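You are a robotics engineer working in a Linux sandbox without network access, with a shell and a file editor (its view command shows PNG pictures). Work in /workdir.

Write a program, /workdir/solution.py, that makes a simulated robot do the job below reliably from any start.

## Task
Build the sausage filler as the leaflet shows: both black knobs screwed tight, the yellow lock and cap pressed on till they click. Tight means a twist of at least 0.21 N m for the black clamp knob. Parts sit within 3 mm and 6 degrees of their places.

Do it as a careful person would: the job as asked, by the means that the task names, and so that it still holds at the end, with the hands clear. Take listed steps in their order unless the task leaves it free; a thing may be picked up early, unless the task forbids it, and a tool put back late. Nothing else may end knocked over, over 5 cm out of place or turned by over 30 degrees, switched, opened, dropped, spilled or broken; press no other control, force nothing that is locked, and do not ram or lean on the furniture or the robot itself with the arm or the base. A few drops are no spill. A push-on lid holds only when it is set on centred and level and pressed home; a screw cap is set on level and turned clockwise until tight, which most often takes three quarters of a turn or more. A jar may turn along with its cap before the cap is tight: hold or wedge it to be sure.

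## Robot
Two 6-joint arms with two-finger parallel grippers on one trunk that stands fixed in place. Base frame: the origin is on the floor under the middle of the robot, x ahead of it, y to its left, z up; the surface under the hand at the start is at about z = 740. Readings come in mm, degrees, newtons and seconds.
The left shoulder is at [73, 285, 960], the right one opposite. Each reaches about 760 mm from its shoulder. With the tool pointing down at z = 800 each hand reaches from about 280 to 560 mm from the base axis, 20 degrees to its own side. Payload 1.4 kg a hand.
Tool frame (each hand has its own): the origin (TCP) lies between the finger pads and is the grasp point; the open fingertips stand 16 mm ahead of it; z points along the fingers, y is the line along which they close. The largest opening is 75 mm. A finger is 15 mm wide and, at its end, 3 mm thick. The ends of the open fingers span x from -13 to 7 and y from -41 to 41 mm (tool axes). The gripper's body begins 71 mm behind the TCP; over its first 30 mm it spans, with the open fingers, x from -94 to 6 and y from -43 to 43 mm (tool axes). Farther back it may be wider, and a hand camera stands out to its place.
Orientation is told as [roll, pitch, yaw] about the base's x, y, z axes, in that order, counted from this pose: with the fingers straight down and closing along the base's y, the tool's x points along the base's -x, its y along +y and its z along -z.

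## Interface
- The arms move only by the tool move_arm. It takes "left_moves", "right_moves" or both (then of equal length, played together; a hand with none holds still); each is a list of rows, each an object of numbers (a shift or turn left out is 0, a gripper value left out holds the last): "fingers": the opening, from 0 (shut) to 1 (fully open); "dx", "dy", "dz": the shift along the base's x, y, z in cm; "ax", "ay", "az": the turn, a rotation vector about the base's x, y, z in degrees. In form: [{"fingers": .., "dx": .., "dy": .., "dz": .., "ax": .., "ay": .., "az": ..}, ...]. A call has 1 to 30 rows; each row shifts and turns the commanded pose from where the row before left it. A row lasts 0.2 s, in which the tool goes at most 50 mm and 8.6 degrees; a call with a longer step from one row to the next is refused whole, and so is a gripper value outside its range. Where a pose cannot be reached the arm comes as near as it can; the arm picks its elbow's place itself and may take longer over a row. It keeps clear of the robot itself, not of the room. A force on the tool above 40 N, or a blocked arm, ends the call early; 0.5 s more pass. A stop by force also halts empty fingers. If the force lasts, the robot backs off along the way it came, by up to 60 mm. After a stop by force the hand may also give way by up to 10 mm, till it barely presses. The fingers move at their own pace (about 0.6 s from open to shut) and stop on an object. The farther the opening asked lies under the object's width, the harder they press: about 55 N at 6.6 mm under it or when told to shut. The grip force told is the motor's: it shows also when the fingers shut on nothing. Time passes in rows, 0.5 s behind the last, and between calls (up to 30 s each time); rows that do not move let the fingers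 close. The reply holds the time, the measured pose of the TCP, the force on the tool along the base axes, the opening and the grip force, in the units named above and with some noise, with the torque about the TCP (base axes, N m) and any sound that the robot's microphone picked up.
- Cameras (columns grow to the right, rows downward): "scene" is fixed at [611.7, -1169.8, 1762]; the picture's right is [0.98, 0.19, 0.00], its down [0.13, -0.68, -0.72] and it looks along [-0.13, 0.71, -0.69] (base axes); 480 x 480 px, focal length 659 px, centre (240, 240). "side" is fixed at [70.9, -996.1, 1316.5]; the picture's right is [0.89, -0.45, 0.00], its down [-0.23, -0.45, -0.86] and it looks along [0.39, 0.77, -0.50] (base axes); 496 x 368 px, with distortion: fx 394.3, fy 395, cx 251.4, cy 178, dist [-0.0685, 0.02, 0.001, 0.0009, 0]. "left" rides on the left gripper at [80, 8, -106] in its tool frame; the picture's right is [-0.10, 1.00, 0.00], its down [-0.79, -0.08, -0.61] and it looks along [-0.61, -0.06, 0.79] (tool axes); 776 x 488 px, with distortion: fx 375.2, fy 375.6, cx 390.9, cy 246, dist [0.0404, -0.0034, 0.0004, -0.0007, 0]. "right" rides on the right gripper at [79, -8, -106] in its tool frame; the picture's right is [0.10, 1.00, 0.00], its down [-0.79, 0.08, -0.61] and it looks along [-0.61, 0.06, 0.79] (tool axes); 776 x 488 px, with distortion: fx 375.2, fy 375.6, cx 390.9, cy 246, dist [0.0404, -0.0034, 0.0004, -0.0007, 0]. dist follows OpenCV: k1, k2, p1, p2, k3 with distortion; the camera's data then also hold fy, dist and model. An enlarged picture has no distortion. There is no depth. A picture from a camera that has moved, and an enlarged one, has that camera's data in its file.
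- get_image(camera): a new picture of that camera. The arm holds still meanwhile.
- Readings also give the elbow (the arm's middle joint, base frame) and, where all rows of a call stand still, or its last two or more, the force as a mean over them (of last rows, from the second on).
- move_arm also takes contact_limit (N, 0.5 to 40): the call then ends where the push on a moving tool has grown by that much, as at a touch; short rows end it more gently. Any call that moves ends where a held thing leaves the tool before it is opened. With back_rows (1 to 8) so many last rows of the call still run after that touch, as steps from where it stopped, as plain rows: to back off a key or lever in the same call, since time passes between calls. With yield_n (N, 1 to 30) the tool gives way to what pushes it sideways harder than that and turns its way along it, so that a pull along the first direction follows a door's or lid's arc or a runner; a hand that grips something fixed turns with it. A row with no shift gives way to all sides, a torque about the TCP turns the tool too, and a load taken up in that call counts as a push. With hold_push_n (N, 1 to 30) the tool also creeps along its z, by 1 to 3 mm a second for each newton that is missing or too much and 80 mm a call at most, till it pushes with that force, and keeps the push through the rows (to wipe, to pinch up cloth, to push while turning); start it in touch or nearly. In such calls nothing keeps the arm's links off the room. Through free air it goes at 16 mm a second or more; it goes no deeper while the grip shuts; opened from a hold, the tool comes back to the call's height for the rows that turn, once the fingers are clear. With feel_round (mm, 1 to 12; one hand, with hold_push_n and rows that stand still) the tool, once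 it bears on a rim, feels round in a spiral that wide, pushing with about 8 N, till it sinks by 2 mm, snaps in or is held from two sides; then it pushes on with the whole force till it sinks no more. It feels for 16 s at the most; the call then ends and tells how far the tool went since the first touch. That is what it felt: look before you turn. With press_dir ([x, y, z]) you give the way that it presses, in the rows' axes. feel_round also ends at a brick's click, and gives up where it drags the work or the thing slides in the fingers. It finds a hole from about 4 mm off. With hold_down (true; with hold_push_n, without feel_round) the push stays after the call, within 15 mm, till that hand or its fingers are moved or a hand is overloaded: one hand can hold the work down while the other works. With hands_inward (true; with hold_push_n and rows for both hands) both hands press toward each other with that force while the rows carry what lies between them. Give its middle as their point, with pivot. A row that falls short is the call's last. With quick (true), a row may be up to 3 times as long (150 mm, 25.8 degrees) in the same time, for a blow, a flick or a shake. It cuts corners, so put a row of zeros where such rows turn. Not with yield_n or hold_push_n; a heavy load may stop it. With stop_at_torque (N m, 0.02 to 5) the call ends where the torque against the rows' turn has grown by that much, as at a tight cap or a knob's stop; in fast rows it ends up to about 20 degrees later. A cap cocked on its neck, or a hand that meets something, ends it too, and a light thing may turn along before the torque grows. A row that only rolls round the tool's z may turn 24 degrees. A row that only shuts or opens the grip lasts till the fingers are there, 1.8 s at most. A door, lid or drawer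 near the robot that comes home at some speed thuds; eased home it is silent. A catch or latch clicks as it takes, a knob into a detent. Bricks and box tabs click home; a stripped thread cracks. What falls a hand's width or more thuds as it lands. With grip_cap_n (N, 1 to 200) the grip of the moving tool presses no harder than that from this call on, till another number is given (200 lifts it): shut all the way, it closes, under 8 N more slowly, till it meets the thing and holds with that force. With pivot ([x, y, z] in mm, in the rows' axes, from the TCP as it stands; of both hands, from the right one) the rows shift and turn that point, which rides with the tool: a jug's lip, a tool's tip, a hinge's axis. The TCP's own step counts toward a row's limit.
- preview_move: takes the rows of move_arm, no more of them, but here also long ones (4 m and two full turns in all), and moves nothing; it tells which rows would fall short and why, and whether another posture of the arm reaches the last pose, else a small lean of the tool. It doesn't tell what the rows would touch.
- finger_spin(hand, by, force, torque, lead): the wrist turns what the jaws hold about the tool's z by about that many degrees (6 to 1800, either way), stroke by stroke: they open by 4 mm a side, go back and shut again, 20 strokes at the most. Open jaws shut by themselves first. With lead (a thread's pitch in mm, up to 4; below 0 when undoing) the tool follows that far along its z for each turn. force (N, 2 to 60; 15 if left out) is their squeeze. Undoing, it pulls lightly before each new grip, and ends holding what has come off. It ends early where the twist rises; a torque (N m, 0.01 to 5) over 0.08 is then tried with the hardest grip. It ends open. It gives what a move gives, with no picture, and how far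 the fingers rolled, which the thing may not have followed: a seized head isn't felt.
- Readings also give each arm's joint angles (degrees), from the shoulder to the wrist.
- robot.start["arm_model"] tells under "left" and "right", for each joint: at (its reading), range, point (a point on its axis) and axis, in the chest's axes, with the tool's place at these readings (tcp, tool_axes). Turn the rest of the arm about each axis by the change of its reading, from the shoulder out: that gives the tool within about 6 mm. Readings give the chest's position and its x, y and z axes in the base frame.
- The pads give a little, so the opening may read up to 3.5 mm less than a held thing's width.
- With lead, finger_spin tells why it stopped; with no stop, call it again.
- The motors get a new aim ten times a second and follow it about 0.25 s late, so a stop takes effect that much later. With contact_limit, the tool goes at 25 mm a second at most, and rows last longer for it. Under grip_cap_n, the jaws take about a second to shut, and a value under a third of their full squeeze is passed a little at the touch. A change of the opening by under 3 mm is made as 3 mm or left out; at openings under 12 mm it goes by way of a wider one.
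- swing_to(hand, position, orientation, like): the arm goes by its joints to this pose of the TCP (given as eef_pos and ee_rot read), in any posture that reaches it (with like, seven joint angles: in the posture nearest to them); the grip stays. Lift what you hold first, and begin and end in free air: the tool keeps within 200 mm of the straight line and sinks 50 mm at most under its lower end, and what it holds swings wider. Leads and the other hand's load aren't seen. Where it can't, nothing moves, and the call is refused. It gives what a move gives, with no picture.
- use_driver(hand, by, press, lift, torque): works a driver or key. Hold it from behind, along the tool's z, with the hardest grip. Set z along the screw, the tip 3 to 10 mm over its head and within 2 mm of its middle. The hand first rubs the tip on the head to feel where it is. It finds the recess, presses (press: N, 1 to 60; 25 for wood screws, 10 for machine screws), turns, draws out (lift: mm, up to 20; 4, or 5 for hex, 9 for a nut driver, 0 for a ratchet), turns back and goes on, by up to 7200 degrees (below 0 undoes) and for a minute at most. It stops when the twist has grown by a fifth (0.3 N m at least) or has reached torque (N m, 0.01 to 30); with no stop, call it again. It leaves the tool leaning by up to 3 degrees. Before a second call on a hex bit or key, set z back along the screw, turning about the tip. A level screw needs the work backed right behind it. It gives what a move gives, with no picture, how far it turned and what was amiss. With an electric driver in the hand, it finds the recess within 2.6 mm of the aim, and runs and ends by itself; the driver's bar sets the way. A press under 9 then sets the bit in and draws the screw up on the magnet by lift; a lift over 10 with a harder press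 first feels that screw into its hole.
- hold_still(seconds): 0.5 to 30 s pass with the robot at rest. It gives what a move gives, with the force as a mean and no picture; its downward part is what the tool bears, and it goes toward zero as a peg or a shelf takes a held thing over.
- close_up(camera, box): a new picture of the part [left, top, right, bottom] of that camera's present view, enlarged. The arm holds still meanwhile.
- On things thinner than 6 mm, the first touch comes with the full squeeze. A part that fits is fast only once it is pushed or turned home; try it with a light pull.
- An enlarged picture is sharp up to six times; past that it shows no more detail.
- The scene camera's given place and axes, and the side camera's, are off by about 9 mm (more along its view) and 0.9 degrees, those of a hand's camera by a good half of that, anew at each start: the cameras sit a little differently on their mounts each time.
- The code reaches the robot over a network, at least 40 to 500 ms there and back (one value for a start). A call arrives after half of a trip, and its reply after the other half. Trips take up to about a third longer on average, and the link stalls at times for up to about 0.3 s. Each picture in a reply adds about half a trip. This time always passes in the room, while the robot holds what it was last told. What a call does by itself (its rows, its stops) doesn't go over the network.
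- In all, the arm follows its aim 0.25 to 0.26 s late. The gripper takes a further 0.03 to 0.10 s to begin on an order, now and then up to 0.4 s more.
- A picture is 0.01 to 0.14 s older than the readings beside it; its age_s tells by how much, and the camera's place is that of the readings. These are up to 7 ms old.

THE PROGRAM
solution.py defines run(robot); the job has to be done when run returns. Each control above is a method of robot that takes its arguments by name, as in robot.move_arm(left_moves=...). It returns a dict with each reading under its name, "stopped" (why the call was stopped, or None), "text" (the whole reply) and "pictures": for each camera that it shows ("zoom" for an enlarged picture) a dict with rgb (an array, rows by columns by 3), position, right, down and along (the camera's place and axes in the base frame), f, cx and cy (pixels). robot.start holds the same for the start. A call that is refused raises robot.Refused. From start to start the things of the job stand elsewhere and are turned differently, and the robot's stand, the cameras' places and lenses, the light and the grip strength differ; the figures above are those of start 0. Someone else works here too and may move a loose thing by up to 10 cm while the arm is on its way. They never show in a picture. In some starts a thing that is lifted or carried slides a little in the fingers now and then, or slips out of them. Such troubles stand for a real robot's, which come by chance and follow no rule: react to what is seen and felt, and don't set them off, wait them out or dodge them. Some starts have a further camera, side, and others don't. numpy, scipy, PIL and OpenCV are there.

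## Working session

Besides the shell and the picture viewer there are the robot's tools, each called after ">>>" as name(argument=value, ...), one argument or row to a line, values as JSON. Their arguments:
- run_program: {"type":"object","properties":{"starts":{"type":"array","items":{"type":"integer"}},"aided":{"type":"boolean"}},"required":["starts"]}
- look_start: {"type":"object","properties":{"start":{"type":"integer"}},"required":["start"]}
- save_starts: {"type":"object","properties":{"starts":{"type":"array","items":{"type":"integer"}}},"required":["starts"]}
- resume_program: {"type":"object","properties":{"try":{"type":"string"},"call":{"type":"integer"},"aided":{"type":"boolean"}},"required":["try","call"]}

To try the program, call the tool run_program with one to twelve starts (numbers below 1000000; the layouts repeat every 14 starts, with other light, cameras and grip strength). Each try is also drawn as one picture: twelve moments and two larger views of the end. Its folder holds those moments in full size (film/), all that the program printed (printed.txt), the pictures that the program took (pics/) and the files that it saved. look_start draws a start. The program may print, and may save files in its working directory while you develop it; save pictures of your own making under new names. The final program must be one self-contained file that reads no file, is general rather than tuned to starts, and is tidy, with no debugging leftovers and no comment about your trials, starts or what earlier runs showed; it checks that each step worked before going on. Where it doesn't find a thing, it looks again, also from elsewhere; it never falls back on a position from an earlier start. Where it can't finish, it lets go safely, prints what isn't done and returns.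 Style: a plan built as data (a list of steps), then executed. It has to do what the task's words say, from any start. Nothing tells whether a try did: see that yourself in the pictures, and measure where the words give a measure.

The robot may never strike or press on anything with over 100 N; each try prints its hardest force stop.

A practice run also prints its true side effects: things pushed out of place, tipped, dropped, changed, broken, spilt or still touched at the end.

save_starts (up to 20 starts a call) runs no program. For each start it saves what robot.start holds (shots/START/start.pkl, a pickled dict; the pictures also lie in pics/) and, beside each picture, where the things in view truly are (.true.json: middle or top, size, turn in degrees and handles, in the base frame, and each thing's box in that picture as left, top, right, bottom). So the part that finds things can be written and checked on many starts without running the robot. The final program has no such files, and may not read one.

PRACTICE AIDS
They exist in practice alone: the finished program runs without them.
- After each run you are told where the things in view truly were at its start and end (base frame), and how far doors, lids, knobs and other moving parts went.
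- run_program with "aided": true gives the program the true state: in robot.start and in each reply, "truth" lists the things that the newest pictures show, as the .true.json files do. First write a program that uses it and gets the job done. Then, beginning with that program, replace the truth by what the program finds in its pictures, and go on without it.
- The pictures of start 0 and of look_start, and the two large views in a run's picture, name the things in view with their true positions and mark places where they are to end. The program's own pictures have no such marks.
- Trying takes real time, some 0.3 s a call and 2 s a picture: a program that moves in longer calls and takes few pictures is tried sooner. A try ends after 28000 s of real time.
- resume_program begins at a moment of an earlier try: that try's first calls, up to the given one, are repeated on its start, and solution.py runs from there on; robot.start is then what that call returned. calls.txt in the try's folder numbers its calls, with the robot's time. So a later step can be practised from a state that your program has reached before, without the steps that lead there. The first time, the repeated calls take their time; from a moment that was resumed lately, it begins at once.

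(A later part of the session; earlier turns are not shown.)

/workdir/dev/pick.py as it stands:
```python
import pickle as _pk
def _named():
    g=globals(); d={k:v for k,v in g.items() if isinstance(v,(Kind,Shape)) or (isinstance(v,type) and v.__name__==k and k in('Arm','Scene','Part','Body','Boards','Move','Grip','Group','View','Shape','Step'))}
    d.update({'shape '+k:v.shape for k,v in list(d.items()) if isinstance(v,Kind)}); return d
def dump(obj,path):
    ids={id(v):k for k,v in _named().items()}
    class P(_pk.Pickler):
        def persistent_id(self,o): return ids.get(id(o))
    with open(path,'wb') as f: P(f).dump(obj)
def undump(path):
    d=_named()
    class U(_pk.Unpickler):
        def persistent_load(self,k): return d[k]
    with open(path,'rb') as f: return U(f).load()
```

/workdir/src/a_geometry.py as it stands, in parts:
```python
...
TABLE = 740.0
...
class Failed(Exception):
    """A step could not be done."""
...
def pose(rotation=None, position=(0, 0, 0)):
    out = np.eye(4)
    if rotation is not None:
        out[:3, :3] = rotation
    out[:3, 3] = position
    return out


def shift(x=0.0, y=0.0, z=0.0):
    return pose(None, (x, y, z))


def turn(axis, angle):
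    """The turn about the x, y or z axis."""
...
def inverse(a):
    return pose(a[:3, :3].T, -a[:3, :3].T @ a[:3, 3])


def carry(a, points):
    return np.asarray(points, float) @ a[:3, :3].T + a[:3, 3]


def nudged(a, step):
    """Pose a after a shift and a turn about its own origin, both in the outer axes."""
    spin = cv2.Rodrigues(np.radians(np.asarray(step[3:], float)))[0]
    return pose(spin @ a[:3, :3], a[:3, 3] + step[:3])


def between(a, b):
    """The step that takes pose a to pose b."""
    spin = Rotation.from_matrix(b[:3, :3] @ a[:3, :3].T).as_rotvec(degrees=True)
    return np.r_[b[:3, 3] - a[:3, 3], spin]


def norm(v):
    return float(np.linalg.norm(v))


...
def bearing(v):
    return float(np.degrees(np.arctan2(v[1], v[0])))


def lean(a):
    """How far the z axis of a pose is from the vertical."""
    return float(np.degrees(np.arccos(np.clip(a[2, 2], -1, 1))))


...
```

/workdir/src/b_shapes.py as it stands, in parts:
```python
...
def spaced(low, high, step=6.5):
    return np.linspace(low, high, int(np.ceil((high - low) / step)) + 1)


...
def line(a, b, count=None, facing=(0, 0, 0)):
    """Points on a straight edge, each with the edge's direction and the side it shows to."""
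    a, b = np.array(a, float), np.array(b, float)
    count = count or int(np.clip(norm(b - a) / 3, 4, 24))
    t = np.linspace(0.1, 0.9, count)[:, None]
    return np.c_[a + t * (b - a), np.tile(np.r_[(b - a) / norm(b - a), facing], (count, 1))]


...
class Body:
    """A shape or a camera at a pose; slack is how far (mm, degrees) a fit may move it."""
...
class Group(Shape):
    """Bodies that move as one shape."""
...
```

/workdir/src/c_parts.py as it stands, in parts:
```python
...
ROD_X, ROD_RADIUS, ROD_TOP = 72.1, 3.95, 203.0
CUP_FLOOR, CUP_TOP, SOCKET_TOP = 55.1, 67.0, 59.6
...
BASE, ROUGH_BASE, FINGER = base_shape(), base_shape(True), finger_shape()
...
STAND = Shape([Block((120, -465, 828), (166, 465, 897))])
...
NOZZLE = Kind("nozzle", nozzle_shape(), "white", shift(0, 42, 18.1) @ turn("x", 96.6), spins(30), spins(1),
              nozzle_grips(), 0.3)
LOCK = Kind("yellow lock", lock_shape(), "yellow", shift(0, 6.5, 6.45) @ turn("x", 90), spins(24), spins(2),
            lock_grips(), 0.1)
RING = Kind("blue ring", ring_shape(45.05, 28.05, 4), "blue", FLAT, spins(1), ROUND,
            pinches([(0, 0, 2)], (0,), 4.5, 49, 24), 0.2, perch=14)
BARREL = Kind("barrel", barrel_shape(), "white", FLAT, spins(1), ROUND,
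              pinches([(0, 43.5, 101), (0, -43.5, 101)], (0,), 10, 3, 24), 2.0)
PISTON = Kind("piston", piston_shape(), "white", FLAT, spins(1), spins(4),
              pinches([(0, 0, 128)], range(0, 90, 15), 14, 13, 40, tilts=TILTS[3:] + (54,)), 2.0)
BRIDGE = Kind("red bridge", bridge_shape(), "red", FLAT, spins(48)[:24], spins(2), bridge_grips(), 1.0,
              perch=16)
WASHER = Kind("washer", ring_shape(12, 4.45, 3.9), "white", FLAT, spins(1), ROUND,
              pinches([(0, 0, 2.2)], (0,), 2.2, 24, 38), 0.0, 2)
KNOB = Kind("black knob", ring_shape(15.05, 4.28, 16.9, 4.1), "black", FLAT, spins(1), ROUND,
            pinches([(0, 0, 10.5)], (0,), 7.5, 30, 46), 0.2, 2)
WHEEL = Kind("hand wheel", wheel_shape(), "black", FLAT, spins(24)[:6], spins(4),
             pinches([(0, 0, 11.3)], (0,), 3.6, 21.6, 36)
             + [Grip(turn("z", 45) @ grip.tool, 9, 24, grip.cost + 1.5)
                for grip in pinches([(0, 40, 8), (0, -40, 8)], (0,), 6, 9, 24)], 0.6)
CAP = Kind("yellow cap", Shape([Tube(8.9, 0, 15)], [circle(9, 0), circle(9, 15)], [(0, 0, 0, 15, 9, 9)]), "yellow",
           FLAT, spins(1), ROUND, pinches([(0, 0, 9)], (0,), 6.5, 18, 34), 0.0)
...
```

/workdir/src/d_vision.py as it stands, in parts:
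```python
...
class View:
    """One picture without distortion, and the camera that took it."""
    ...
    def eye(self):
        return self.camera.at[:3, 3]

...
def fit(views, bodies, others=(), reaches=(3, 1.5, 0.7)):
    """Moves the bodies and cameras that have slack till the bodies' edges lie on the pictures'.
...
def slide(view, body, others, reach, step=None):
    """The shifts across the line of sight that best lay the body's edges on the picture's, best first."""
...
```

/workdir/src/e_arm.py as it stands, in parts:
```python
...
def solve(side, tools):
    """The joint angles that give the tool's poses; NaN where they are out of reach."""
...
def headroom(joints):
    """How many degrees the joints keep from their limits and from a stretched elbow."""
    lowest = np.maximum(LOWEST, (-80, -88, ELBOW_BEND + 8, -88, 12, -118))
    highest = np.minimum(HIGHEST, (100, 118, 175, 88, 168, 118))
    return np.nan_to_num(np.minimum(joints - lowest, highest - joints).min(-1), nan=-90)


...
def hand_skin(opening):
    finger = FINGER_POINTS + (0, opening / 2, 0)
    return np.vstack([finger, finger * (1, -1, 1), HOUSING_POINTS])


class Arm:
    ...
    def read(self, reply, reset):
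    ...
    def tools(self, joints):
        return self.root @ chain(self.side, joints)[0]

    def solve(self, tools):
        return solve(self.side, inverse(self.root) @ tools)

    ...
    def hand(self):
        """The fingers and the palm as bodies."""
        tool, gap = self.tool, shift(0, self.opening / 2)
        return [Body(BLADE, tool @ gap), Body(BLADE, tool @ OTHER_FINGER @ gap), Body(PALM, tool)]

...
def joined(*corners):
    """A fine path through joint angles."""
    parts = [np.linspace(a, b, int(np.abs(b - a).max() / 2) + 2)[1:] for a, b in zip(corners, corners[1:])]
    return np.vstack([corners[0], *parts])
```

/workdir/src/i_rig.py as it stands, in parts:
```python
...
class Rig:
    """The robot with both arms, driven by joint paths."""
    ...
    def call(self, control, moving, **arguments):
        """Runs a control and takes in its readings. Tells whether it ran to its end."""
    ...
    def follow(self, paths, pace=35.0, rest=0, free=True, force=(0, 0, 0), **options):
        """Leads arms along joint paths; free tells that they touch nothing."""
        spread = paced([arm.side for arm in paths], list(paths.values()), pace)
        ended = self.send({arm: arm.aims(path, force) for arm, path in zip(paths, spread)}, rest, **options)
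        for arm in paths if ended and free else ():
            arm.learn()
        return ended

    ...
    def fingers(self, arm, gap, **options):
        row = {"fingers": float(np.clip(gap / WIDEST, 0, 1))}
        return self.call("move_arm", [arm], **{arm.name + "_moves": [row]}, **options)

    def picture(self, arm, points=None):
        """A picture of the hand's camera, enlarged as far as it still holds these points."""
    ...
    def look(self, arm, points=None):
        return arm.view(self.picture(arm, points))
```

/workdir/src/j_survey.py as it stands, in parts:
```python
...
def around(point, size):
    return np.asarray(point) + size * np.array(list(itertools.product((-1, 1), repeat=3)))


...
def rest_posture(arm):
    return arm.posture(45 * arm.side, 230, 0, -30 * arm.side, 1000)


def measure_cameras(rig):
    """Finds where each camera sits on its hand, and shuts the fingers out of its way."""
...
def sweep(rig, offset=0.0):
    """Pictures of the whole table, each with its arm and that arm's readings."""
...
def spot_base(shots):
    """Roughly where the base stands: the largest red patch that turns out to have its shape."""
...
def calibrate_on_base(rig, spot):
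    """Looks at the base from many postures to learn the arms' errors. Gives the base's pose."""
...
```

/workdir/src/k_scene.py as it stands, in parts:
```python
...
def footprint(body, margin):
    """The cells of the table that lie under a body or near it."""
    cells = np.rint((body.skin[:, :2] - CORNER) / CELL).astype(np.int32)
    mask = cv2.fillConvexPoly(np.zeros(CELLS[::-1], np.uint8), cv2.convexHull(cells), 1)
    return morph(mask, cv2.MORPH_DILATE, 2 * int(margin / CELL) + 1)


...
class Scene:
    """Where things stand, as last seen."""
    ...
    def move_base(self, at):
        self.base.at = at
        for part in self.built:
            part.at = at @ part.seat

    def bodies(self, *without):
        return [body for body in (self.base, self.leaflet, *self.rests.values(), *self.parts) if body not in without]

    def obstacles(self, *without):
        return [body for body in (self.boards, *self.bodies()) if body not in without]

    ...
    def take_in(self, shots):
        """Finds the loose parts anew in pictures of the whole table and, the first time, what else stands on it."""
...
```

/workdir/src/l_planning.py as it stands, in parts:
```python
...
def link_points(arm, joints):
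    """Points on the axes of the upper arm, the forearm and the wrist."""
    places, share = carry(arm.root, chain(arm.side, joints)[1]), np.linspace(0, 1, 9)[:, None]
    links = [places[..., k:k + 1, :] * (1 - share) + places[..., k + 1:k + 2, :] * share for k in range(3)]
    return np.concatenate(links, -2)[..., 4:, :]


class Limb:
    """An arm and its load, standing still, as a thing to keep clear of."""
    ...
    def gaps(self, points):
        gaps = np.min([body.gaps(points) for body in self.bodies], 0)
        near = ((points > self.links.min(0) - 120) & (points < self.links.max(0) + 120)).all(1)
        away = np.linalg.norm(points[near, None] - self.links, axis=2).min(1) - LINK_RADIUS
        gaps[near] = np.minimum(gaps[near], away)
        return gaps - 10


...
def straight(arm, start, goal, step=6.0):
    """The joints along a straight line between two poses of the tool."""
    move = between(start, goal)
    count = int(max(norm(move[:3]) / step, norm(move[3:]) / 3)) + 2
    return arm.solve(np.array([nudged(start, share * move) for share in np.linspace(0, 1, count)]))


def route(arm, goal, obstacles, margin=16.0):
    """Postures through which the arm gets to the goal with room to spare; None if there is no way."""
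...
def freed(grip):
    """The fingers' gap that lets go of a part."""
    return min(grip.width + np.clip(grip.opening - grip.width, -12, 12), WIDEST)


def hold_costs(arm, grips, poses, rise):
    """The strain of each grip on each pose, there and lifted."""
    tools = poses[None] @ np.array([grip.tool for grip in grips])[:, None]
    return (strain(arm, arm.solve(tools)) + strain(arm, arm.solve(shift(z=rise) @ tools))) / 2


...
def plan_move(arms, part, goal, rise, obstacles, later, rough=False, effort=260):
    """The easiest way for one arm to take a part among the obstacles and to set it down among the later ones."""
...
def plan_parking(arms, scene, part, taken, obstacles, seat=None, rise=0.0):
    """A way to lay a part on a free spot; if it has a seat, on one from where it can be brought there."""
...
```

```bash
cd /workdir && export OMP_NUM_THREADS=1 OPENBLAS_NUM_THREADS=1
cat > src/m_skills.py <<'EOF'


# ---------------------------------------------------------------- looking closely

def refit(views, body, others, reach, slack, spins=(0,), level=True):
    """Corrects a body's pose that may be off by the reach. Gives the support of its edges, and their number."""
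    view, tries = views[-1], []
    for spin in spins:
        start = Body(body.shape, body.at @ turn("z", spin))
        ray = start.middle - view.eye
        for step in [np.zeros(3), *slide(view, start, others, reach)[:3]]:
            trial = Body(body.shape, shift(*step - level * ray * step[2] / ray[2]) @ start.at, slack)
            support, count = fit(views, [trial], others, (3, 1.5, 0.7, 0.5))[0]
            tries.append((support * count / (count + 12) - 0.004 * norm(step), support, count, trial.at))
    _, support, count, body.at = max(tries, key=lambda item: item[0])
    return support, count


def box(body, margin):
    return carry(body.at, around(body.shape.middle, (body.shape.high - body.shape.low) / 2 + margin))


class Setback(Exception):
    """Something did not go as meant; the step may be tried again."""


# ---------------------------------------------------------------- the work

class Builder:
    """Does the steps of the plan."""

    def __init__(self, robot):
        self.rig, self.scene = Rig(robot), None
        self.arms = self.rig.arms

    # ---- getting about

    def travel(self, arm, goal):
        """Brings an arm to these joint angles, the other one out of its way first."""
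        other = self.rig.other(arm)
        for mover, target in ((other, rest_posture(other)), (arm, goal)):
            if np.abs(mover.joints - target).max() < (5 if mover is other else 0.5):
                continue
            way = route(mover, target, [*self.scene.obstacles(mover.held), Limb(self.rig.other(mover))])
            if way is None:
                raise Setback(f"there is no free way for the {mover.name} hand")
            for posture in way[1:]:
                if not self.rig.follow({mover: joined(mover.joints, posture)}, 26 if mover.held else 34):
                    raise Setback(f"the {mover.name} hand was stopped on its way")

    def glide(self, arm, tool, pace=10.0, **options):
        """Moves the tool along a straight line. Tells whether the move ran to its end."""
        path = straight(arm, arm.tool, tool)
        if headroom(path).min() < -1.5:
            raise Setback(f"the {arm.name} hand cannot reach there")
        return self.rig.follow({arm: path}, pace, **options)

    def rise(self, arm, height, pace=10.0):
        """Lifts the tool straight up, as far as the arm allows."""
        path = arm.solve(np.array([shift(z=z) @ arm.tool for z in spaced(0, height, 5)]))
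        path = path[np.minimum.accumulate(headroom(path)) > min(headroom(path[0]) - 0.5, 1)]
        return len(path) < 2 or self.rig.follow({arm: path}, pace, free=False)

    def settle(self, arm, tool, point, tolerance, tries=6):
        """Corrects the joints' stick and slip till a point of the tool stands over its goal."""
        for _ in range(tries):
            miss, twist = carry(tool, point) - carry(arm.tool, point), between(arm.tool, tool)[3:]
            coarse = norm(miss) > 2.5 or abs(miss[2]) > 1.8 or norm(twist[:2]) > 1.3
            if not coarse and norm(miss[:2]) < tolerance and abs(twist[2]) < 0.9:
                return
            goal = arm.solve(tool)
            if not coarse and abs(twist[2]) < 0.9:
                rates, goal = arm.rates(arm.joints, point)[3:5], arm.joints
                goal[3:5] += np.linalg.solve(rates[:, :2] @ rates[:, :2].T + 0.3 * np.eye(2), rates[:, :2] @ miss[:2])
            self.rig.follow({arm: np.array([arm.joints, goal])}, free=False)

    # ---- seeing

    def survey(self):
        """Learns the arms' errors and finds all things."""
        measure_cameras(self.rig)
        for offset in (0, 12):
            shots = sweep(self.rig, offset)
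            spot = spot_base(shots)
            if spot is not None:
                self.scene = Scene(calibrate_on_base(self.rig, spot))
                self.scene.take_in(shots)
                return
        raise Failed("the base is not to be seen")

    def sight(self, arm, part, views, reach):
        """Adds a close view of a lying part and corrects its pose. Tells whether it is there."""
        views.append(self.rig.look(arm, box(part, reach)))
        spins = (0, 22, 45, 67) if part.kind is PISTON and len(views) == 1 else (0,)
        seen = Body(part.shape, part.at)
        support, count = refit(views, seen, self.scene.bodies(part), reach, (4, 4, 2, 0.4, 0.4, 8), spins)
        if support > 0.5 and count > 25:
            part.at = seen.at
        return support > 0.5 and count > 25

    def sight_held(self, arm, reach):
        """Corrects the held part's pose in the fingers. Tells whether it was made out."""
        view = View(self.rig.picture(arm, box(arm.held, reach)), Body(None, arm.mount))
        back = inverse(arm.tool)
        others = [Body(body.shape, back @ body.at) for body in (*arm.hand(), *self.scene.bodies(arm.held))]
        seen = Body(arm.held.shape, arm.grip)
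        support, count = refit([view], seen, others, reach, (2, 0.6, 2, 1.5, 3, 1.5), level=False)
        if support > 0.45 and count > 20:
            arm.grip = seen.at
            arm.held.at = arm.tool @ arm.grip
        return support > 0.45 and count > 20

    def sight_work(self, arm, spot=None, reach=8.0):
        """Corrects the pose of the base and all on it, most exactly round a spot. Tells whether it was made out."""
        scene, held = self.scene, [arm.held] if arm.held else []
        views = [self.rig.look(arm)] + ([] if spot is None else [self.rig.look(arm, around(spot, 22))])
        whole = Group([Body(BASE, np.eye(4)), *(Body(part.shape, part.seat) for part in scene.built)])
        level = shift(*scene.base.at[:3, 3]) @ turn("z", bearing(scene.base.at[:, 0]))
        seen, others = Body(whole, level, (4, 4, 3, 0.3, 0.3, 2)), [*held, *scene.loose]
        support, count = fit(views, [seen], others, [r for r in (12, 8, 5, 3) if r <= reach] + [1.5, 0.8, 0.5])[0]
        if support > 0.45 and count > 60:
            scene.move_base(seen.at)
        self.views = views
        return support > 0.45 and count > 60

    # ---- taking and setting down

    def take(self, part, move):
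        """Picks a part up. Tells whether it lay as the move expects; if not, the move has to be planned anew."""
        arm, grip, views = move.arm, move.grip, []
        offset = inverse(part.at) @ move.source @ grip.tool
        planned = part.at @ offset
        self.rig.fingers(arm, grip.opening)
        self.travel(arm, arm.solve(shift(z=HOVER) @ planned))
        if not self.sight(arm, part, views, 16):
            raise Setback(f"the {part.kind.name} is not where it was")
        change = between(planned, part.at @ offset)
        if norm(change[:3]) > 12 or norm(change[3:]) > 7:
            return False
        self.glide(arm, shift(z=16) @ part.at @ offset)
        self.sight(arm, part, views, 5)
        self.settle(arm, shift(z=16) @ part.at @ offset, np.zeros(3), 2.0, 2)
        self.glide(arm, shift(z=-1.5 * (part.kind is WASHER)) @ part.at @ offset, 6, free=False)
        self.settle(arm, part.at @ offset, np.zeros(3), 2.2, 2)
        self.rig.fingers(arm, 0 if grip.opening > grip.width else grip.width + 4)
        if abs(arm.opening - grip.width + 1.5) > 4:
            raise Setback(f"the fingers missed the {part.kind.name}")
        slip = between(inverse(arm.tool) @ part.at, inverse(offset)) * (0, 1, 0, 1, 0, 1)
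        arm.held, arm.grip = part, nudged(inverse(arm.tool) @ part.at, slip * (0, 0, 0, 1, 0, 1))
        arm.grip[1, 3] += slip[1]
        self.rise(arm, HOVER)
        self.sight_held(arm, 6)
        return True

    def let_go(self, arm, grip, height):
        arm.held = None
        self.rig.fingers(arm, freed(grip))
        self.rise(arm, height)

    def lay_down(self, move):
        arm = move.arm
        goal = move.goal @ move.grip.tool
        self.travel(arm, arm.solve(shift(z=HOVER) @ goal))
        self.glide(arm, shift(z=TABLE - 2 - carry(goal @ arm.grip, arm.held.shape.skin)[:, 2].min()) @ goal, 6, free=False)
        part = arm.held
        self.let_go(arm, move.grip, HOVER)
        part.at = move.goal
        if not self.sight(arm, part, [], 16):
            raise Setback(f"the {part.kind.name} is not where it was laid")

    def park(self, part, taken, seat=None, rise=0.0):
        for _ in range(3):
            move = plan_parking(self.arms, self.scene, part, taken, self.scene.obstacles(), seat, rise)
            if move is None:
                raise Setback(f"the {part.kind.name} cannot be moved")
            if self.take(part, move):
                return self.lay_down(move)
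        raise Setback(f"the {part.kind.name} does not keep still")

    def fetch(self, step):
        """Takes a part for a step in such a way that it can be built in. Gives the move."""
        scene, rise = self.scene, step.entries[0] + 14
        for _ in range(5):
            seat = scene.base.at @ step.seat
            parts = [part for part in scene.loose if part.kind is step.kind]
            if not parts:
                raise Setback(f"the {step.kind.name} is not to be seen")
            moves = [(plan_move(self.arms, part, seat, rise, scene.obstacles(), scene.obstacles(part)), part) for part in parts]
            move, part = min(moves, key=lambda item: item[0].cost if item[0] else np.inf)
            if move is None:
                self.park(part, footprint(scene.base, 40), seat, rise)
            elif self.take(part, move):
                return move
        raise Setback(f"the {step.kind.name} cannot be taken")

    # ---- fitting

    def line_up(self, arm, seat, height, tolerance):
        """Brings the held part to that height over its seat (on the base), guided by the camera."""
        self.sight_work(arm, carry(self.scene.base.at @ shift(z=height) @ seat, (0, 0, 0)))
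        self.sight_held(arm, 5)
        tool = self.tool_for(arm, seat, height)
        self.glide(arm, tool, 6, free=False)
        self.settle(arm, tool, arm.grip[:3, 3], tolerance)

    def tool_for(self, arm, seat, height):
        return self.scene.base.at @ shift(z=height) @ seat @ inverse(arm.grip)

    def offset(self, arm, seat):
        """Where the held part is from its seat, in the base's axes."""
        return between(seat, inverse(self.scene.base.at) @ arm.held.at)

    def feel_in(self, arm, push):
        self.rig.call("move_arm", [arm], **{arm.name + "_moves": [{}] * 2}, hold_push_n=push, feel_round=3,
                      press_dir=[0, 0, -1])

    def insert(self, arm, step, seat):
        """Lowers the held part onto its seat."""
        self.travel(arm, arm.solve(self.tool_for(arm, seat, step.entries[0] + 14)))
        self.line_up(arm, seat, step.entries[0] + 8, 3)
        for entry, after in zip(step.entries, (*step.entries[1:], None)):
            self.line_up(arm, seat, entry + 3, 0.8)
            depth = max(entry - 8, step.stop)
            self.glide(arm, self.tool_for(arm, seat, depth - 1), 3, free=False)
            if self.offset(arm, seat)[2] > entry - 0.55 * (entry - depth):
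                self.feel_in(arm, 8)
            self.glide(arm, self.tool_for(arm, seat, after + 6 if after else step.stop - 2), 6, free=False)

    def fit_part(self, step):
        move = self.fetch(step)
        arm, seat = move.arm, inverse(self.scene.base.at) @ move.goal
        self.insert(arm, step, seat)
        part = arm.held
        part.seat = seat
        self.let_go(arm, move.grip, step.entries[0] + 14)
        self.scene.move_base(self.scene.base.at)
        self.sight_work(arm, part.at[:3, 3])
EOF
cat > src/n_plan.py <<'EOF'


# ---------------------------------------------------------------- the plan

@dataclass
class Step:
    """A step of the leaflet: the part, its seat on the base, and the heights over it at which it has to find its way in."""
    action: str
    kind: Kind = None
    seat: np.ndarray = None
    entries: tuple = ()
    stop: float = 0.0


PLAN = [
    Step("survey"),
    Step("fit_part", NOZZLE, shift(0, -56.5, 34) @ turn("x", 90), (43,)),
    Step("fit_part", LOCK, shift(0, -58.95, SOCKET_TOP), (7,), 2.0),
    Step("fit_part", RING, shift(z=CUP_FLOOR), (12,)),
    Step("fit_part", BARREL, shift(z=CUP_FLOOR + 4), (8,)),
    Step("fit_part", PISTON, shift(z=CUP_FLOOR + 4), (110,)),
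    Step("fit_part", BRIDGE, shift(z=171), (67, 32)),
    Step("fit_part", WASHER, shift(ROD_X, 0, 181), (22,)),
    Step("fit_part", WASHER, shift(-ROD_X, 0, 181), (22,)),
    Step("fit_part", KNOB, shift(ROD_X, 0, 185), (18,), 14.0),
    Step("fit_part", KNOB, shift(-ROD_X, 0, 185), (18,), 14.0),
    Step("fit_part", WHEEL, shift(z=212), (26, 16)),
    Step("fit_part", CAP, shift(z=227), (11,), 4.0),
]
EOF
cat > dev/t11.py <<'EOF'
exec(open('dev/off.py').read()); exec(open('dev/pick.py').read())
for st in map(int,sys.argv[1:]):
    arms,S=undump(f'dev/sceneb{st}.pkl'); out=[]
    for step in PLAN[1:]:
        if step.kind is None: continue
        t0=time.process_time(); seat=S.base.at@step.seat; rise=step.entries[0]+14
        part=[p for p in S.loose if p.kind is step.kind][0]; o=step.kind.name.split()[-1]
        m=plan_move(arms,part,seat,rise,S.obstacles(),S.obstacles(part))
        if m is None:
            m=plan_parking(arms,S,part,footprint(S.base,40),S.obstacles(),seat,rise)
            o+=' PARK' if m else ' NOPARK'
            if m: o+='(%s%s)'%(m.arm.name[0],' rough'*m.grip.rough); part.at=m.goal; m=plan_move(arms,part,seat,rise,S.obstacles(),S.obstacles(part))
        if m:
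            a=m.arm; T=m.goal@m.grip.tool; o+=' %s t%.0f c%.1f'%(a.name[0],180-lean(T),m.cost)
            a.sensed=rest_posture(a)-a.offsets; a.opening=m.grip.opening; a.held=None; ob=S.obstacles()+[Limb([b for b in arms if b is not a][0])]
            q=a.solve(shift(z=HOVER)@m.source@m.grip.tool); w=route(a,q,ob); o+=' r%s'%(w and len(w)-2)
            a.sensed=q-a.offsets; a.held=part; a.grip=inverse(m.grip.tool); a.opening=m.grip.width; ob.remove(part)
            w=route(a,a.solve(shift(z=rise)@T),ob); o+=',%s'%(w and len(w)-2); a.held=None; a.sensed=rest_posture(a)-a.offsets
        else: o+=' FAIL'
        part.seat=step.seat; S.move_base(S.base.at); out.append(o+' %.0fs'%(time.process_time()-t0))
    print(st,' | '.join(out),flush=True)
EOF
python3 dev/t11.py 0 1 2 3 4 5 6 > /tmp/o1 2>&1 & python3 dev/t11.py 7 8 9 10 11 12 13; wait; cat /tmp/o1
```

```text
7 nozzle l t26 c5.1 r0,1 0s | lock NOPARK FAIL 1s | ring NOPARK FAIL 1s | barrel r t47 c5.0 r0,2 2s | piston NOPARK FAIL 0s | bridge r t10 c2.5 r0,1 1s | washer NOPARK FAIL 4s | washer NOPARK FAIL 3s | knob r t26 c2.6 r0,1 1s | knob r t47 c6.3 r0,1 0s | wheel r t18 c1.9 r0,1 0s | cap r t18 c1.4 r0,1 1s
8 nozzle r t10 c1.8 r0,1 1s | lock PARK(l rough) l t54 c5.8 r1,1 1s | ring NOPARK FAIL 3s | barrel NOPARK FAIL 0s | piston l t34 c2.8 r1,1 2s | bridge r t10 c3.2 r0,1 1s | washer NOPARK FAIL 5s | washer NOPARK FAIL 4s | knob r t18 c2.3 r0,None 1s | knob r t18 c1.3 r0,1 0s | wheel r t18 c1.6 r1,1 0s | cap r t18 c2.3 r0,1 0s
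9 nozzle r t10 c1.7 r0,1 1s | lock NOPARK FAIL 1s | ring NOPARK FAIL 2s | barrel r t18 c1.5 r0,2 2s | piston l t41 c4.5 r1,1 1s | bridge PARK(r rough) l t34 c4.7 r0,1 1s | washer NOPARK FAIL 4s | washer NOPARK FAIL 4s | knob r t18 c1.3 r0,1 0s | knob r t18 c1.8 r0,2 1s | wheel r t18 c1.7 r0,1 0s | cap r t18 c1.5 r1,2 2s
10 nozzle NOPARK FAIL 0s | lock NOPARK FAIL 0s | ring NOPARK FAIL 3s | barrel l t18 c1.8 r0,2 2s | piston NOPARK FAIL 0s | bridge PARK(r rough) r t18 c2.2 r0,1 1s | washer NOPARK FAIL 2s | washer NOPARK FAIL 4s | knob r t26 c2.2 r0,1 0s | knob r t18 c1.4 r0,1 0s | wheel r t18 c3.9 r0,1 0s | cap l t34 c2.3 rNone,None 7s
11 nozzle r t10 c3.2 r0,1 1s | lock NOPARK FAIL 0s | ring NOPARK FAIL 2s | barrel r t41 c4.0 rNone,3 7s | piston r t26 c1.9 rNone,1 4s | bridge r t12 c4.0 r0,2 3s | washer NOPARK FAIL 4s | washer NOPARK FAIL 4s | knob r t26 c2.8 rNone,None 3s | knob NOPARK FAIL 0s | wheel r t18 c2.4 r0,1 0s | cap r t18 c1.4 r0,1 0s
12 nozzle NOPARK FAIL 0s | lock NOPARK FAIL 1s | ring NOPARK FAIL 2s | barrel r t10 c1.3 r0,1 1s | piston r t47 c4.4 r1,1 1s | bridge r t10 c3.6 r0,1 1s | washer NOPARK FAIL 4s | washer NOPARK FAIL 4s | knob r t34 c3.2 r0,1 0s | knob r t18 c1.3 r0,2 1s | wheel r t18 c1.6 r0,1 0s | cap r t18 c2.0 r0,1 0s
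13 nozzle l t18 c3.1 r0,1 1s | lock NOPARK FAIL 1s | ring NOPARK FAIL 3s | barrel l t26 c2.8 r0,1 0s | piston l t34 c4.0 rNone,1 3s | bridge PARK(r rough) r t18 c3.0 r0,1 1s | washer NOPARK FAIL 2s | washer NOPARK FAIL 5s | knob r t18 c1.8 r0,1 0s | knob r t18 c1.3 r0,1 0s | wheel r t18 c2.4 r0,1 0s | cap r t18 c1.6 r0,1 1s
0 nozzle r t26 c3.3 r1,1 1s | lock NOPARK FAIL 0s | ring NOPARK FAIL 3s | barrel l t34 c3.6 r1,1 0s | piston l t34 c3.6 rNone,1 3s | bridge r t12 c5.8 r0,1 0s | washer NOPARK FAIL 4s | washer NOPARK FAIL 4s | knob r t26 c2.8 r0,1 0s | knob r t18 c1.3 r0,1 1s | wheel r t18 c1.8 r0,1 0s | cap r t18 c1.6 r2,1 5s
1 nozzle PARK(l) l t10 c3.3 r0,1 2s | lock NOPARK FAIL 0s | ring NOPARK FAIL 3s | barrel l t47 c4.9 r0,1 1s | piston l t34 c3.5 r1,1 1s | bridge PARK(r rough) r t26 c2.7 r0,1 1s | washer NOPARK FAIL 2s | washer NOPARK FAIL 3s | knob r t26 c2.7 r0,1 1s | knob r t18 c1.8 r0,1 0s | wheel r t26 c3.5 r0,1 1s | cap r t26 c2.3 r0,1 0s
2 nozzle r t19 c3.3 r1,1 1s | lock PARK(l) r t54 c5.3 r1,1 1s | ring NOPARK FAIL 2s | barrel r t41 c4.4 r0,2 3s | piston l t41 c4.2 rNone,1 3s | bridge r t10 c2.1 r0,1 0s | washer NOPARK FAIL 0s | washer NOPARK FAIL 5s | knob NOPARK FAIL 0s | knob r t18 c2.5 r0,1 1s | wheel r t18 c1.5 r0,1 1s | cap r t18 c1.7 r0,1 0s
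3 nozzle l t19 c6.3 r1,1 1s | lock NOPARK FAIL 0s | ring NOPARK FAIL 1s | barrel r t26 c2.6 r1,2 2s | piston r t26 c2.5 r1,1 1s | bridge r t12 c4.4 r0,1 0s | washer NOPARK FAIL 4s | washer NOPARK FAIL 4s | knob NOPARK FAIL 1s | knob r t26 c2.8 r0,1 0s | wheel r t18 c2.0 r0,1 0s | cap r t18 c1.4 r0,1 0s
4 nozzle l t0 c6.5 r0,1 0s | lock NOPARK FAIL 0s | ring NOPARK FAIL 3s | barrel l t26 c2.7 r0,1 0s | piston l t47 c5.2 r1,1 1s | bridge PARK(r rough) r t26 c3.5 r0,1 1s | washer NOPARK FAIL 2s | washer NOPARK FAIL 2s | knob l t26 c2.4 r0,1 1s | knob r t26 c2.7 r0,2 1s | wheel r t26 c3.5 r0,1 1s | cap r t26 c2.0 r0,2 1s
5 nozzle PARK(l) l t10 c2.2 r1,2 3s | lock NOPARK FAIL 0s | ring NOPARK FAIL 4s | barrel l t18 c1.4 r0,2 1s | piston l t26 c2.0 rNone,1 2s | bridge r t41 c4.5 r0,2 0s | washer NOPARK FAIL 4s | washer NOPARK FAIL 3s | knob l t18 c1.6 r0,1 0s | knob l t18 c1.8 r1,None 2s | wheel r t18 c3.1 r0,1 0s | cap NOPARK FAIL 0s
6 nozzle r t10 c1.7 r1,2 2s | lock NOPARK FAIL 0s | ring NOPARK FAIL 2s | barrel l t26 c3.0 r1,1 0s | piston l t41 c3.3 rNone,1 3s | bridge r t18 c5.0 r0,1 1s | washer NOPARK FAIL 4s | washer NOPARK FAIL 1s | knob r t18 c1.3 r1,1 1s | knob r t18 c1.4 r0,1 0s | wheel r t18 c1.4 r0,1 1s | cap r t18 c1.7 r0,1 0s
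```

```bash
cd /workdir && export OMP_NUM_THREADS=1 OPENBLAS_NUM_THREADS=1
cat >> dev/off.py <<'EOF'
def nameof(t):
    if hasattr(t,'kind'): return t.kind.name
    for k,v in globals().items():
        if v is getattr(t,'shape',0): return k
    return type(t).__name__
def why(arm,joints,opening,obstacles,load=None):
    own = hand_skin(opening) if load is None else np.vstack([hand_skin(opening), load])
    L=link_points(arm,joints); P=np.vstack([carry(arm.tools(joints),own),L]); rest=np.r_[np.zeros(len(own)-len(HAND_MARGINS)),np.full(len(L),LINK_RADIUS+5)]
    R=[(t.gaps(P)-np.r_[HAND_MARGINS,rest],nameof(t)) for t in (Body(STAND,np.eye(4)),*obstacles)]+[(P[:,2]-TABLE-np.r_[TABLE_MARGINS,rest],'table')]
    g,n=min(R,key=lambda r:r[0].min()); k=g.argmin()
    return '%s %.1f at %s'%(n,g[k],own[k].round() if k<len(own) else 'link%d'%(k-len(own)))
EOF
cat > /tmp/a.py <<'EOF'
exec(open('dev/off.py').read()); exec(open('dev/pick.py').read())
def explain(st,idx,n=5):
    arms,S=undump(f'dev/sceneb{st}.pkl')
    for step in PLAN[1:idx]:
        part=[p for p in S.loose if p.kind is step.kind][0]; part.seat=step.seat
    S.move_base(S.base.at); step=PLAN[idx]; k=step.kind; part=[p for p in S.loose if p.kind is k][0]
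    print('==',st,k.name,part.at[:2,3],S.base.at[:2,3],bearing(S.base.at[:,0]))
    G=[g for g in k.grips if not g.rough]
    for a in arms:
        for tag,poses,rise,ob in (('pick',part.at@k.symmetry,HOVER,S.obstacles()),('place',S.base.at@step.seat@k.symmetry,step.entries[0]+14,S.obstacles(part))):
            C=hold_costs(a,G,poses,rise)
            for f in np.argsort(C.ravel())[:n]:
                g,s=np.unravel_index(f,C.shape)
                if np.isfinite(C[g,s]):
                    T=poses[s]@G[g].tool; op=G[g].opening if tag=='pick' else freed(G[g])
                    print(' ',a.name,tag,g,'tilt %.0f cost %.1f'%(180-lean(T),C[g,s]),why(a,a.solve(T),op,ob),'|',why(a,a.solve(shift(z=rise/2)@T),op,ob))
explain(11,2,12); explain(0,2,12); explain(11,10,3); explain(8,4,3); explain(10,5,3); explain(10,1,3)
EOF
python3 /tmp/a.py
```

```text
== 11 yellow lock [222.22 116.65] [ 420.87 -234.4 ] -87.93362036368767
  left pick 2 tilt 15 cost 1.2 STAND -29.0 at [104.  12. -91.] | STAND -16.7 at [ 77.  25. -91.]
  left pick 3 tilt 0 cost 1.2 STAND -29.0 at [  64.   25. -118.] | STAND -29.8 at [ 91. -12. -91.]
  left pick 1 tilt 26 cost 1.2 STAND -18.6 at [104.  25. -91.] | STAND -5.3 at [ 91.  25. -91.]
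  left pick 0 tilt 31 cost 1.3 STAND -10.2 at [104.  25. -91.] | STAND -0.7 at [ 91.  25. -91.]
  left pick 14 tilt 28 cost 2.4 STAND -29.9 at [-99. -49. -66.] | STAND -27.3 at [-88. -54. -56.]
  left place 10 tilt 64 cost 4.4 BASE -0.8 at [  6. -26.  16.] | STAND 4.2 at link20
  right pick 3 tilt 0 cost 0.8 STAND -29.0 at [  64.   25. -118.] | STAND -29.8 at [ 91. -12. -91.]
  right place 9 tilt 59 cost 1.4 BASE -0.8 at [  6. -26.  10.] | BASE 6.0 at [ 6. 26. 16.]
== 0 yellow lock [ 317.63 -313.3 ] [ 386.92 -102.57] -52.64426473053526
  left place 8 tilt 43 cost 3.1 BASE -7.0 at [-78.  26. -49.] | BASE -2.2 at [-86.  26. -49.]
  right pick 12 tilt 0 cost 0.6 table 3.3 at [-5. 28. 16.] | yellow lock 7.2 at [-5. 28. 16.]
  right pick 11 tilt 15 cost 0.6 Boards 3.1 at [-30. -28. -10.] | yellow lock 7.2 at [-5. 28. 16.]
  right pick 13 tilt 15 cost 0.6 table 3.3 at [ 6. 28. 16.] | yellow lock 7.2 at [ 6. 28. 16.]
  right pick 10 tilt 26 cost 0.7 Boards -0.6 at [-36. -28. -16.] | yellow lock 7.2 at [-5. 28. 16.]
  right pick 9 tilt 31 cost 0.7 Boards -4.0 at [-36. -28. -16.] | yellow lock 7.2 at [-5. 28. 16.]
  right pick 14 tilt 28 cost 0.7 STAND -4.6 at [ 104.   25. -132.] | STAND -5.6 at [ 104.   25. -132.]
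  right pick 15 tilt 36 cost 0.9 table 3.2 at [ 6. 28. 16.] | STAND -3.6 at [  91.   25. -132.]
  right pick 16 tilt 42 cost 1.1 STAND 0.3 at link17 | STAND 1.0 at [  77.   25. -132.]
  right place 9 tilt 59 cost 1.1 BASE -0.8 at [ 6. 26. 10.] | BASE 6.0 at [ 6. 26. 16.]
  right place 10 tilt 64 cost 1.6 STAND -9.7 at link19 | STAND -2.1 at link20
== 11 black knob [ 201.64 -453.79] [ 420.87 -234.4 ] -87.93362036368767
  left place 8 tilt 47 cost 1.7 red bridge 6.3 at [ 6. 21. 16.] | BASE 16.1 at [ 6. 21. 16.]
  left place 8 tilt 47 cost 1.7 red bridge 6.3 at [ 6. 21. 16.] | BASE 16.1 at [  6. -21.  16.]
  left place 7 tilt 41 cost 1.7 red bridge 6.3 at [ 6. 21. 16.] | BASE 16.1 at [ 1. 21. 10.]
  right pick 1 tilt 12 cost 1.2 STAND -29.0 at [ 77. -12. -91.] | STAND -19.7 at [ 77. -25. -91.]
  right pick 1 tilt 12 cost 1.2 STAND -28.9 at [ 77. -25. -91.] | STAND -21.8 at [ 64. -25. -91.]
  right pick 0 tilt 24 cost 1.2 STAND -23.7 at [ 91. -25. -91.] | STAND -10.1 at [ 77. -25. -91.]
  right place 7 tilt 41 cost 0.5 red bridge 6.3 at [ 6. 21. 16.] | BASE 16.1 at [  1. -21.  10.]
  right place 6 tilt 34 cost 0.5 red bridge 6.3 at [ 6. 21. 16.] | BASE 16.1 at [  1. -21.  10.]
  right place 8 tilt 47 cost 0.5 red bridge 6.3 at [ 6. 21. 16.] | BASE 16.1 at [  6. -21.  16.]
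== 8 barrel [726.13 115.57] [ 339.9 -102.2] 150.16942236595304
  left place 6 tilt 34 cost 0.9 BASE 10.9 at [ 12. -49. -66.] | BASE 16.8 at [ 12. -49. -66.]
  left place 7 tilt 41 cost 0.9 BASE 6.6 at [ 12. -49. -66.] | BASE 10.2 at [ 12. -49. -66.]
  left place 8 tilt 47 cost 0.9 BASE 2.5 at [ 12. -49. -80.] | BASE 4.1 at [ 12. -49. -66.]
  right place 5 tilt 26 cost 0.4 BASE -5.8 at [ -1.  26. -36.] | BASE -1.3 at [  6.  23. -30.]
  right place 14 tilt 26 cost 0.4 BASE 6.6 at [-42. -20. -23.] | BASE 9.9 at [-36. -17. -16.]
  right place 15 tilt 34 cost 0.4 BASE 12.9 at [-42. -20. -23.] | BASE 14.9 at [-36. -17. -16.]
== 10 piston [759.62 231.98] [350.23  34.57] 84.5473358208779
  left place 32 tilt 41 cost 0.5 BASE 18.0 at [  6.  36. -49.] | STAND 41.0 at link0
  left place 33 tilt 47 cost 0.5 BASE 16.5 at [ 12.  49. -66.] | STAND 41.0 at link0
  left place 31 tilt 34 cost 0.5 barrel 19.0 at [ 6. 19. -4.] | STAND 41.0 at link0
  right place 33 tilt 47 cost 0.6 BASE 10.2 at [  6. -36. -49.] | STAND 41.0 at link0
  right place 32 tilt 41 cost 0.7 BASE 15.0 at [  6. -36. -49.] | STAND 41.0 at link0
  right place 34 tilt 54 cost 0.7 BASE 7.3 at [  6. -38. -56.] | STAND 41.0 at link0
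== 10 nozzle [700.47  46.45] [350.23  34.57] 84.5473358208779
  left pick 340 tilt 55 cost 2.6 yellow lock -10.2 at [ 77. -25. -91.] | barrel -8.4 at [  91.   12. -132.]
  left pick 339 tilt 49 cost 2.6 barrel -8.3 at [ 104.   25. -118.] | barrel -8.2 at [ 104.   25. -118.]
  left pick 341 tilt 60 cost 2.6 table -20.7 at [104. -25. -91.] | barrel -7.9 at [ 104.   25. -118.]
  left place 23 tilt 30 cost 0.8 BASE -21.0 at link19 | BASE -8.7 at link21
  left place 22 tilt 23 cost 0.8 BASE -4.8 at [  6.  16. -16.] | BASE 0.5 at [ 6. 21.  3.]
  left place 24 tilt 37 cost 0.8 BASE -30.2 at link20 | BASE -22.2 at link22
  right place 40 tilt 23 cost 1.0 BASE -4.8 at [  6. -16. -16.] | BASE 0.5 at [  6. -21.   3.]
  right place 39 tilt 18 cost 1.0 BASE -5.0 at [  6. -16. -16.] | BASE 0.5 at [  6. -16.  10.]
  right place 77 tilt 39 cost 1.0 BASE -17.6 at link20 | BASE -15.1 at link20
```

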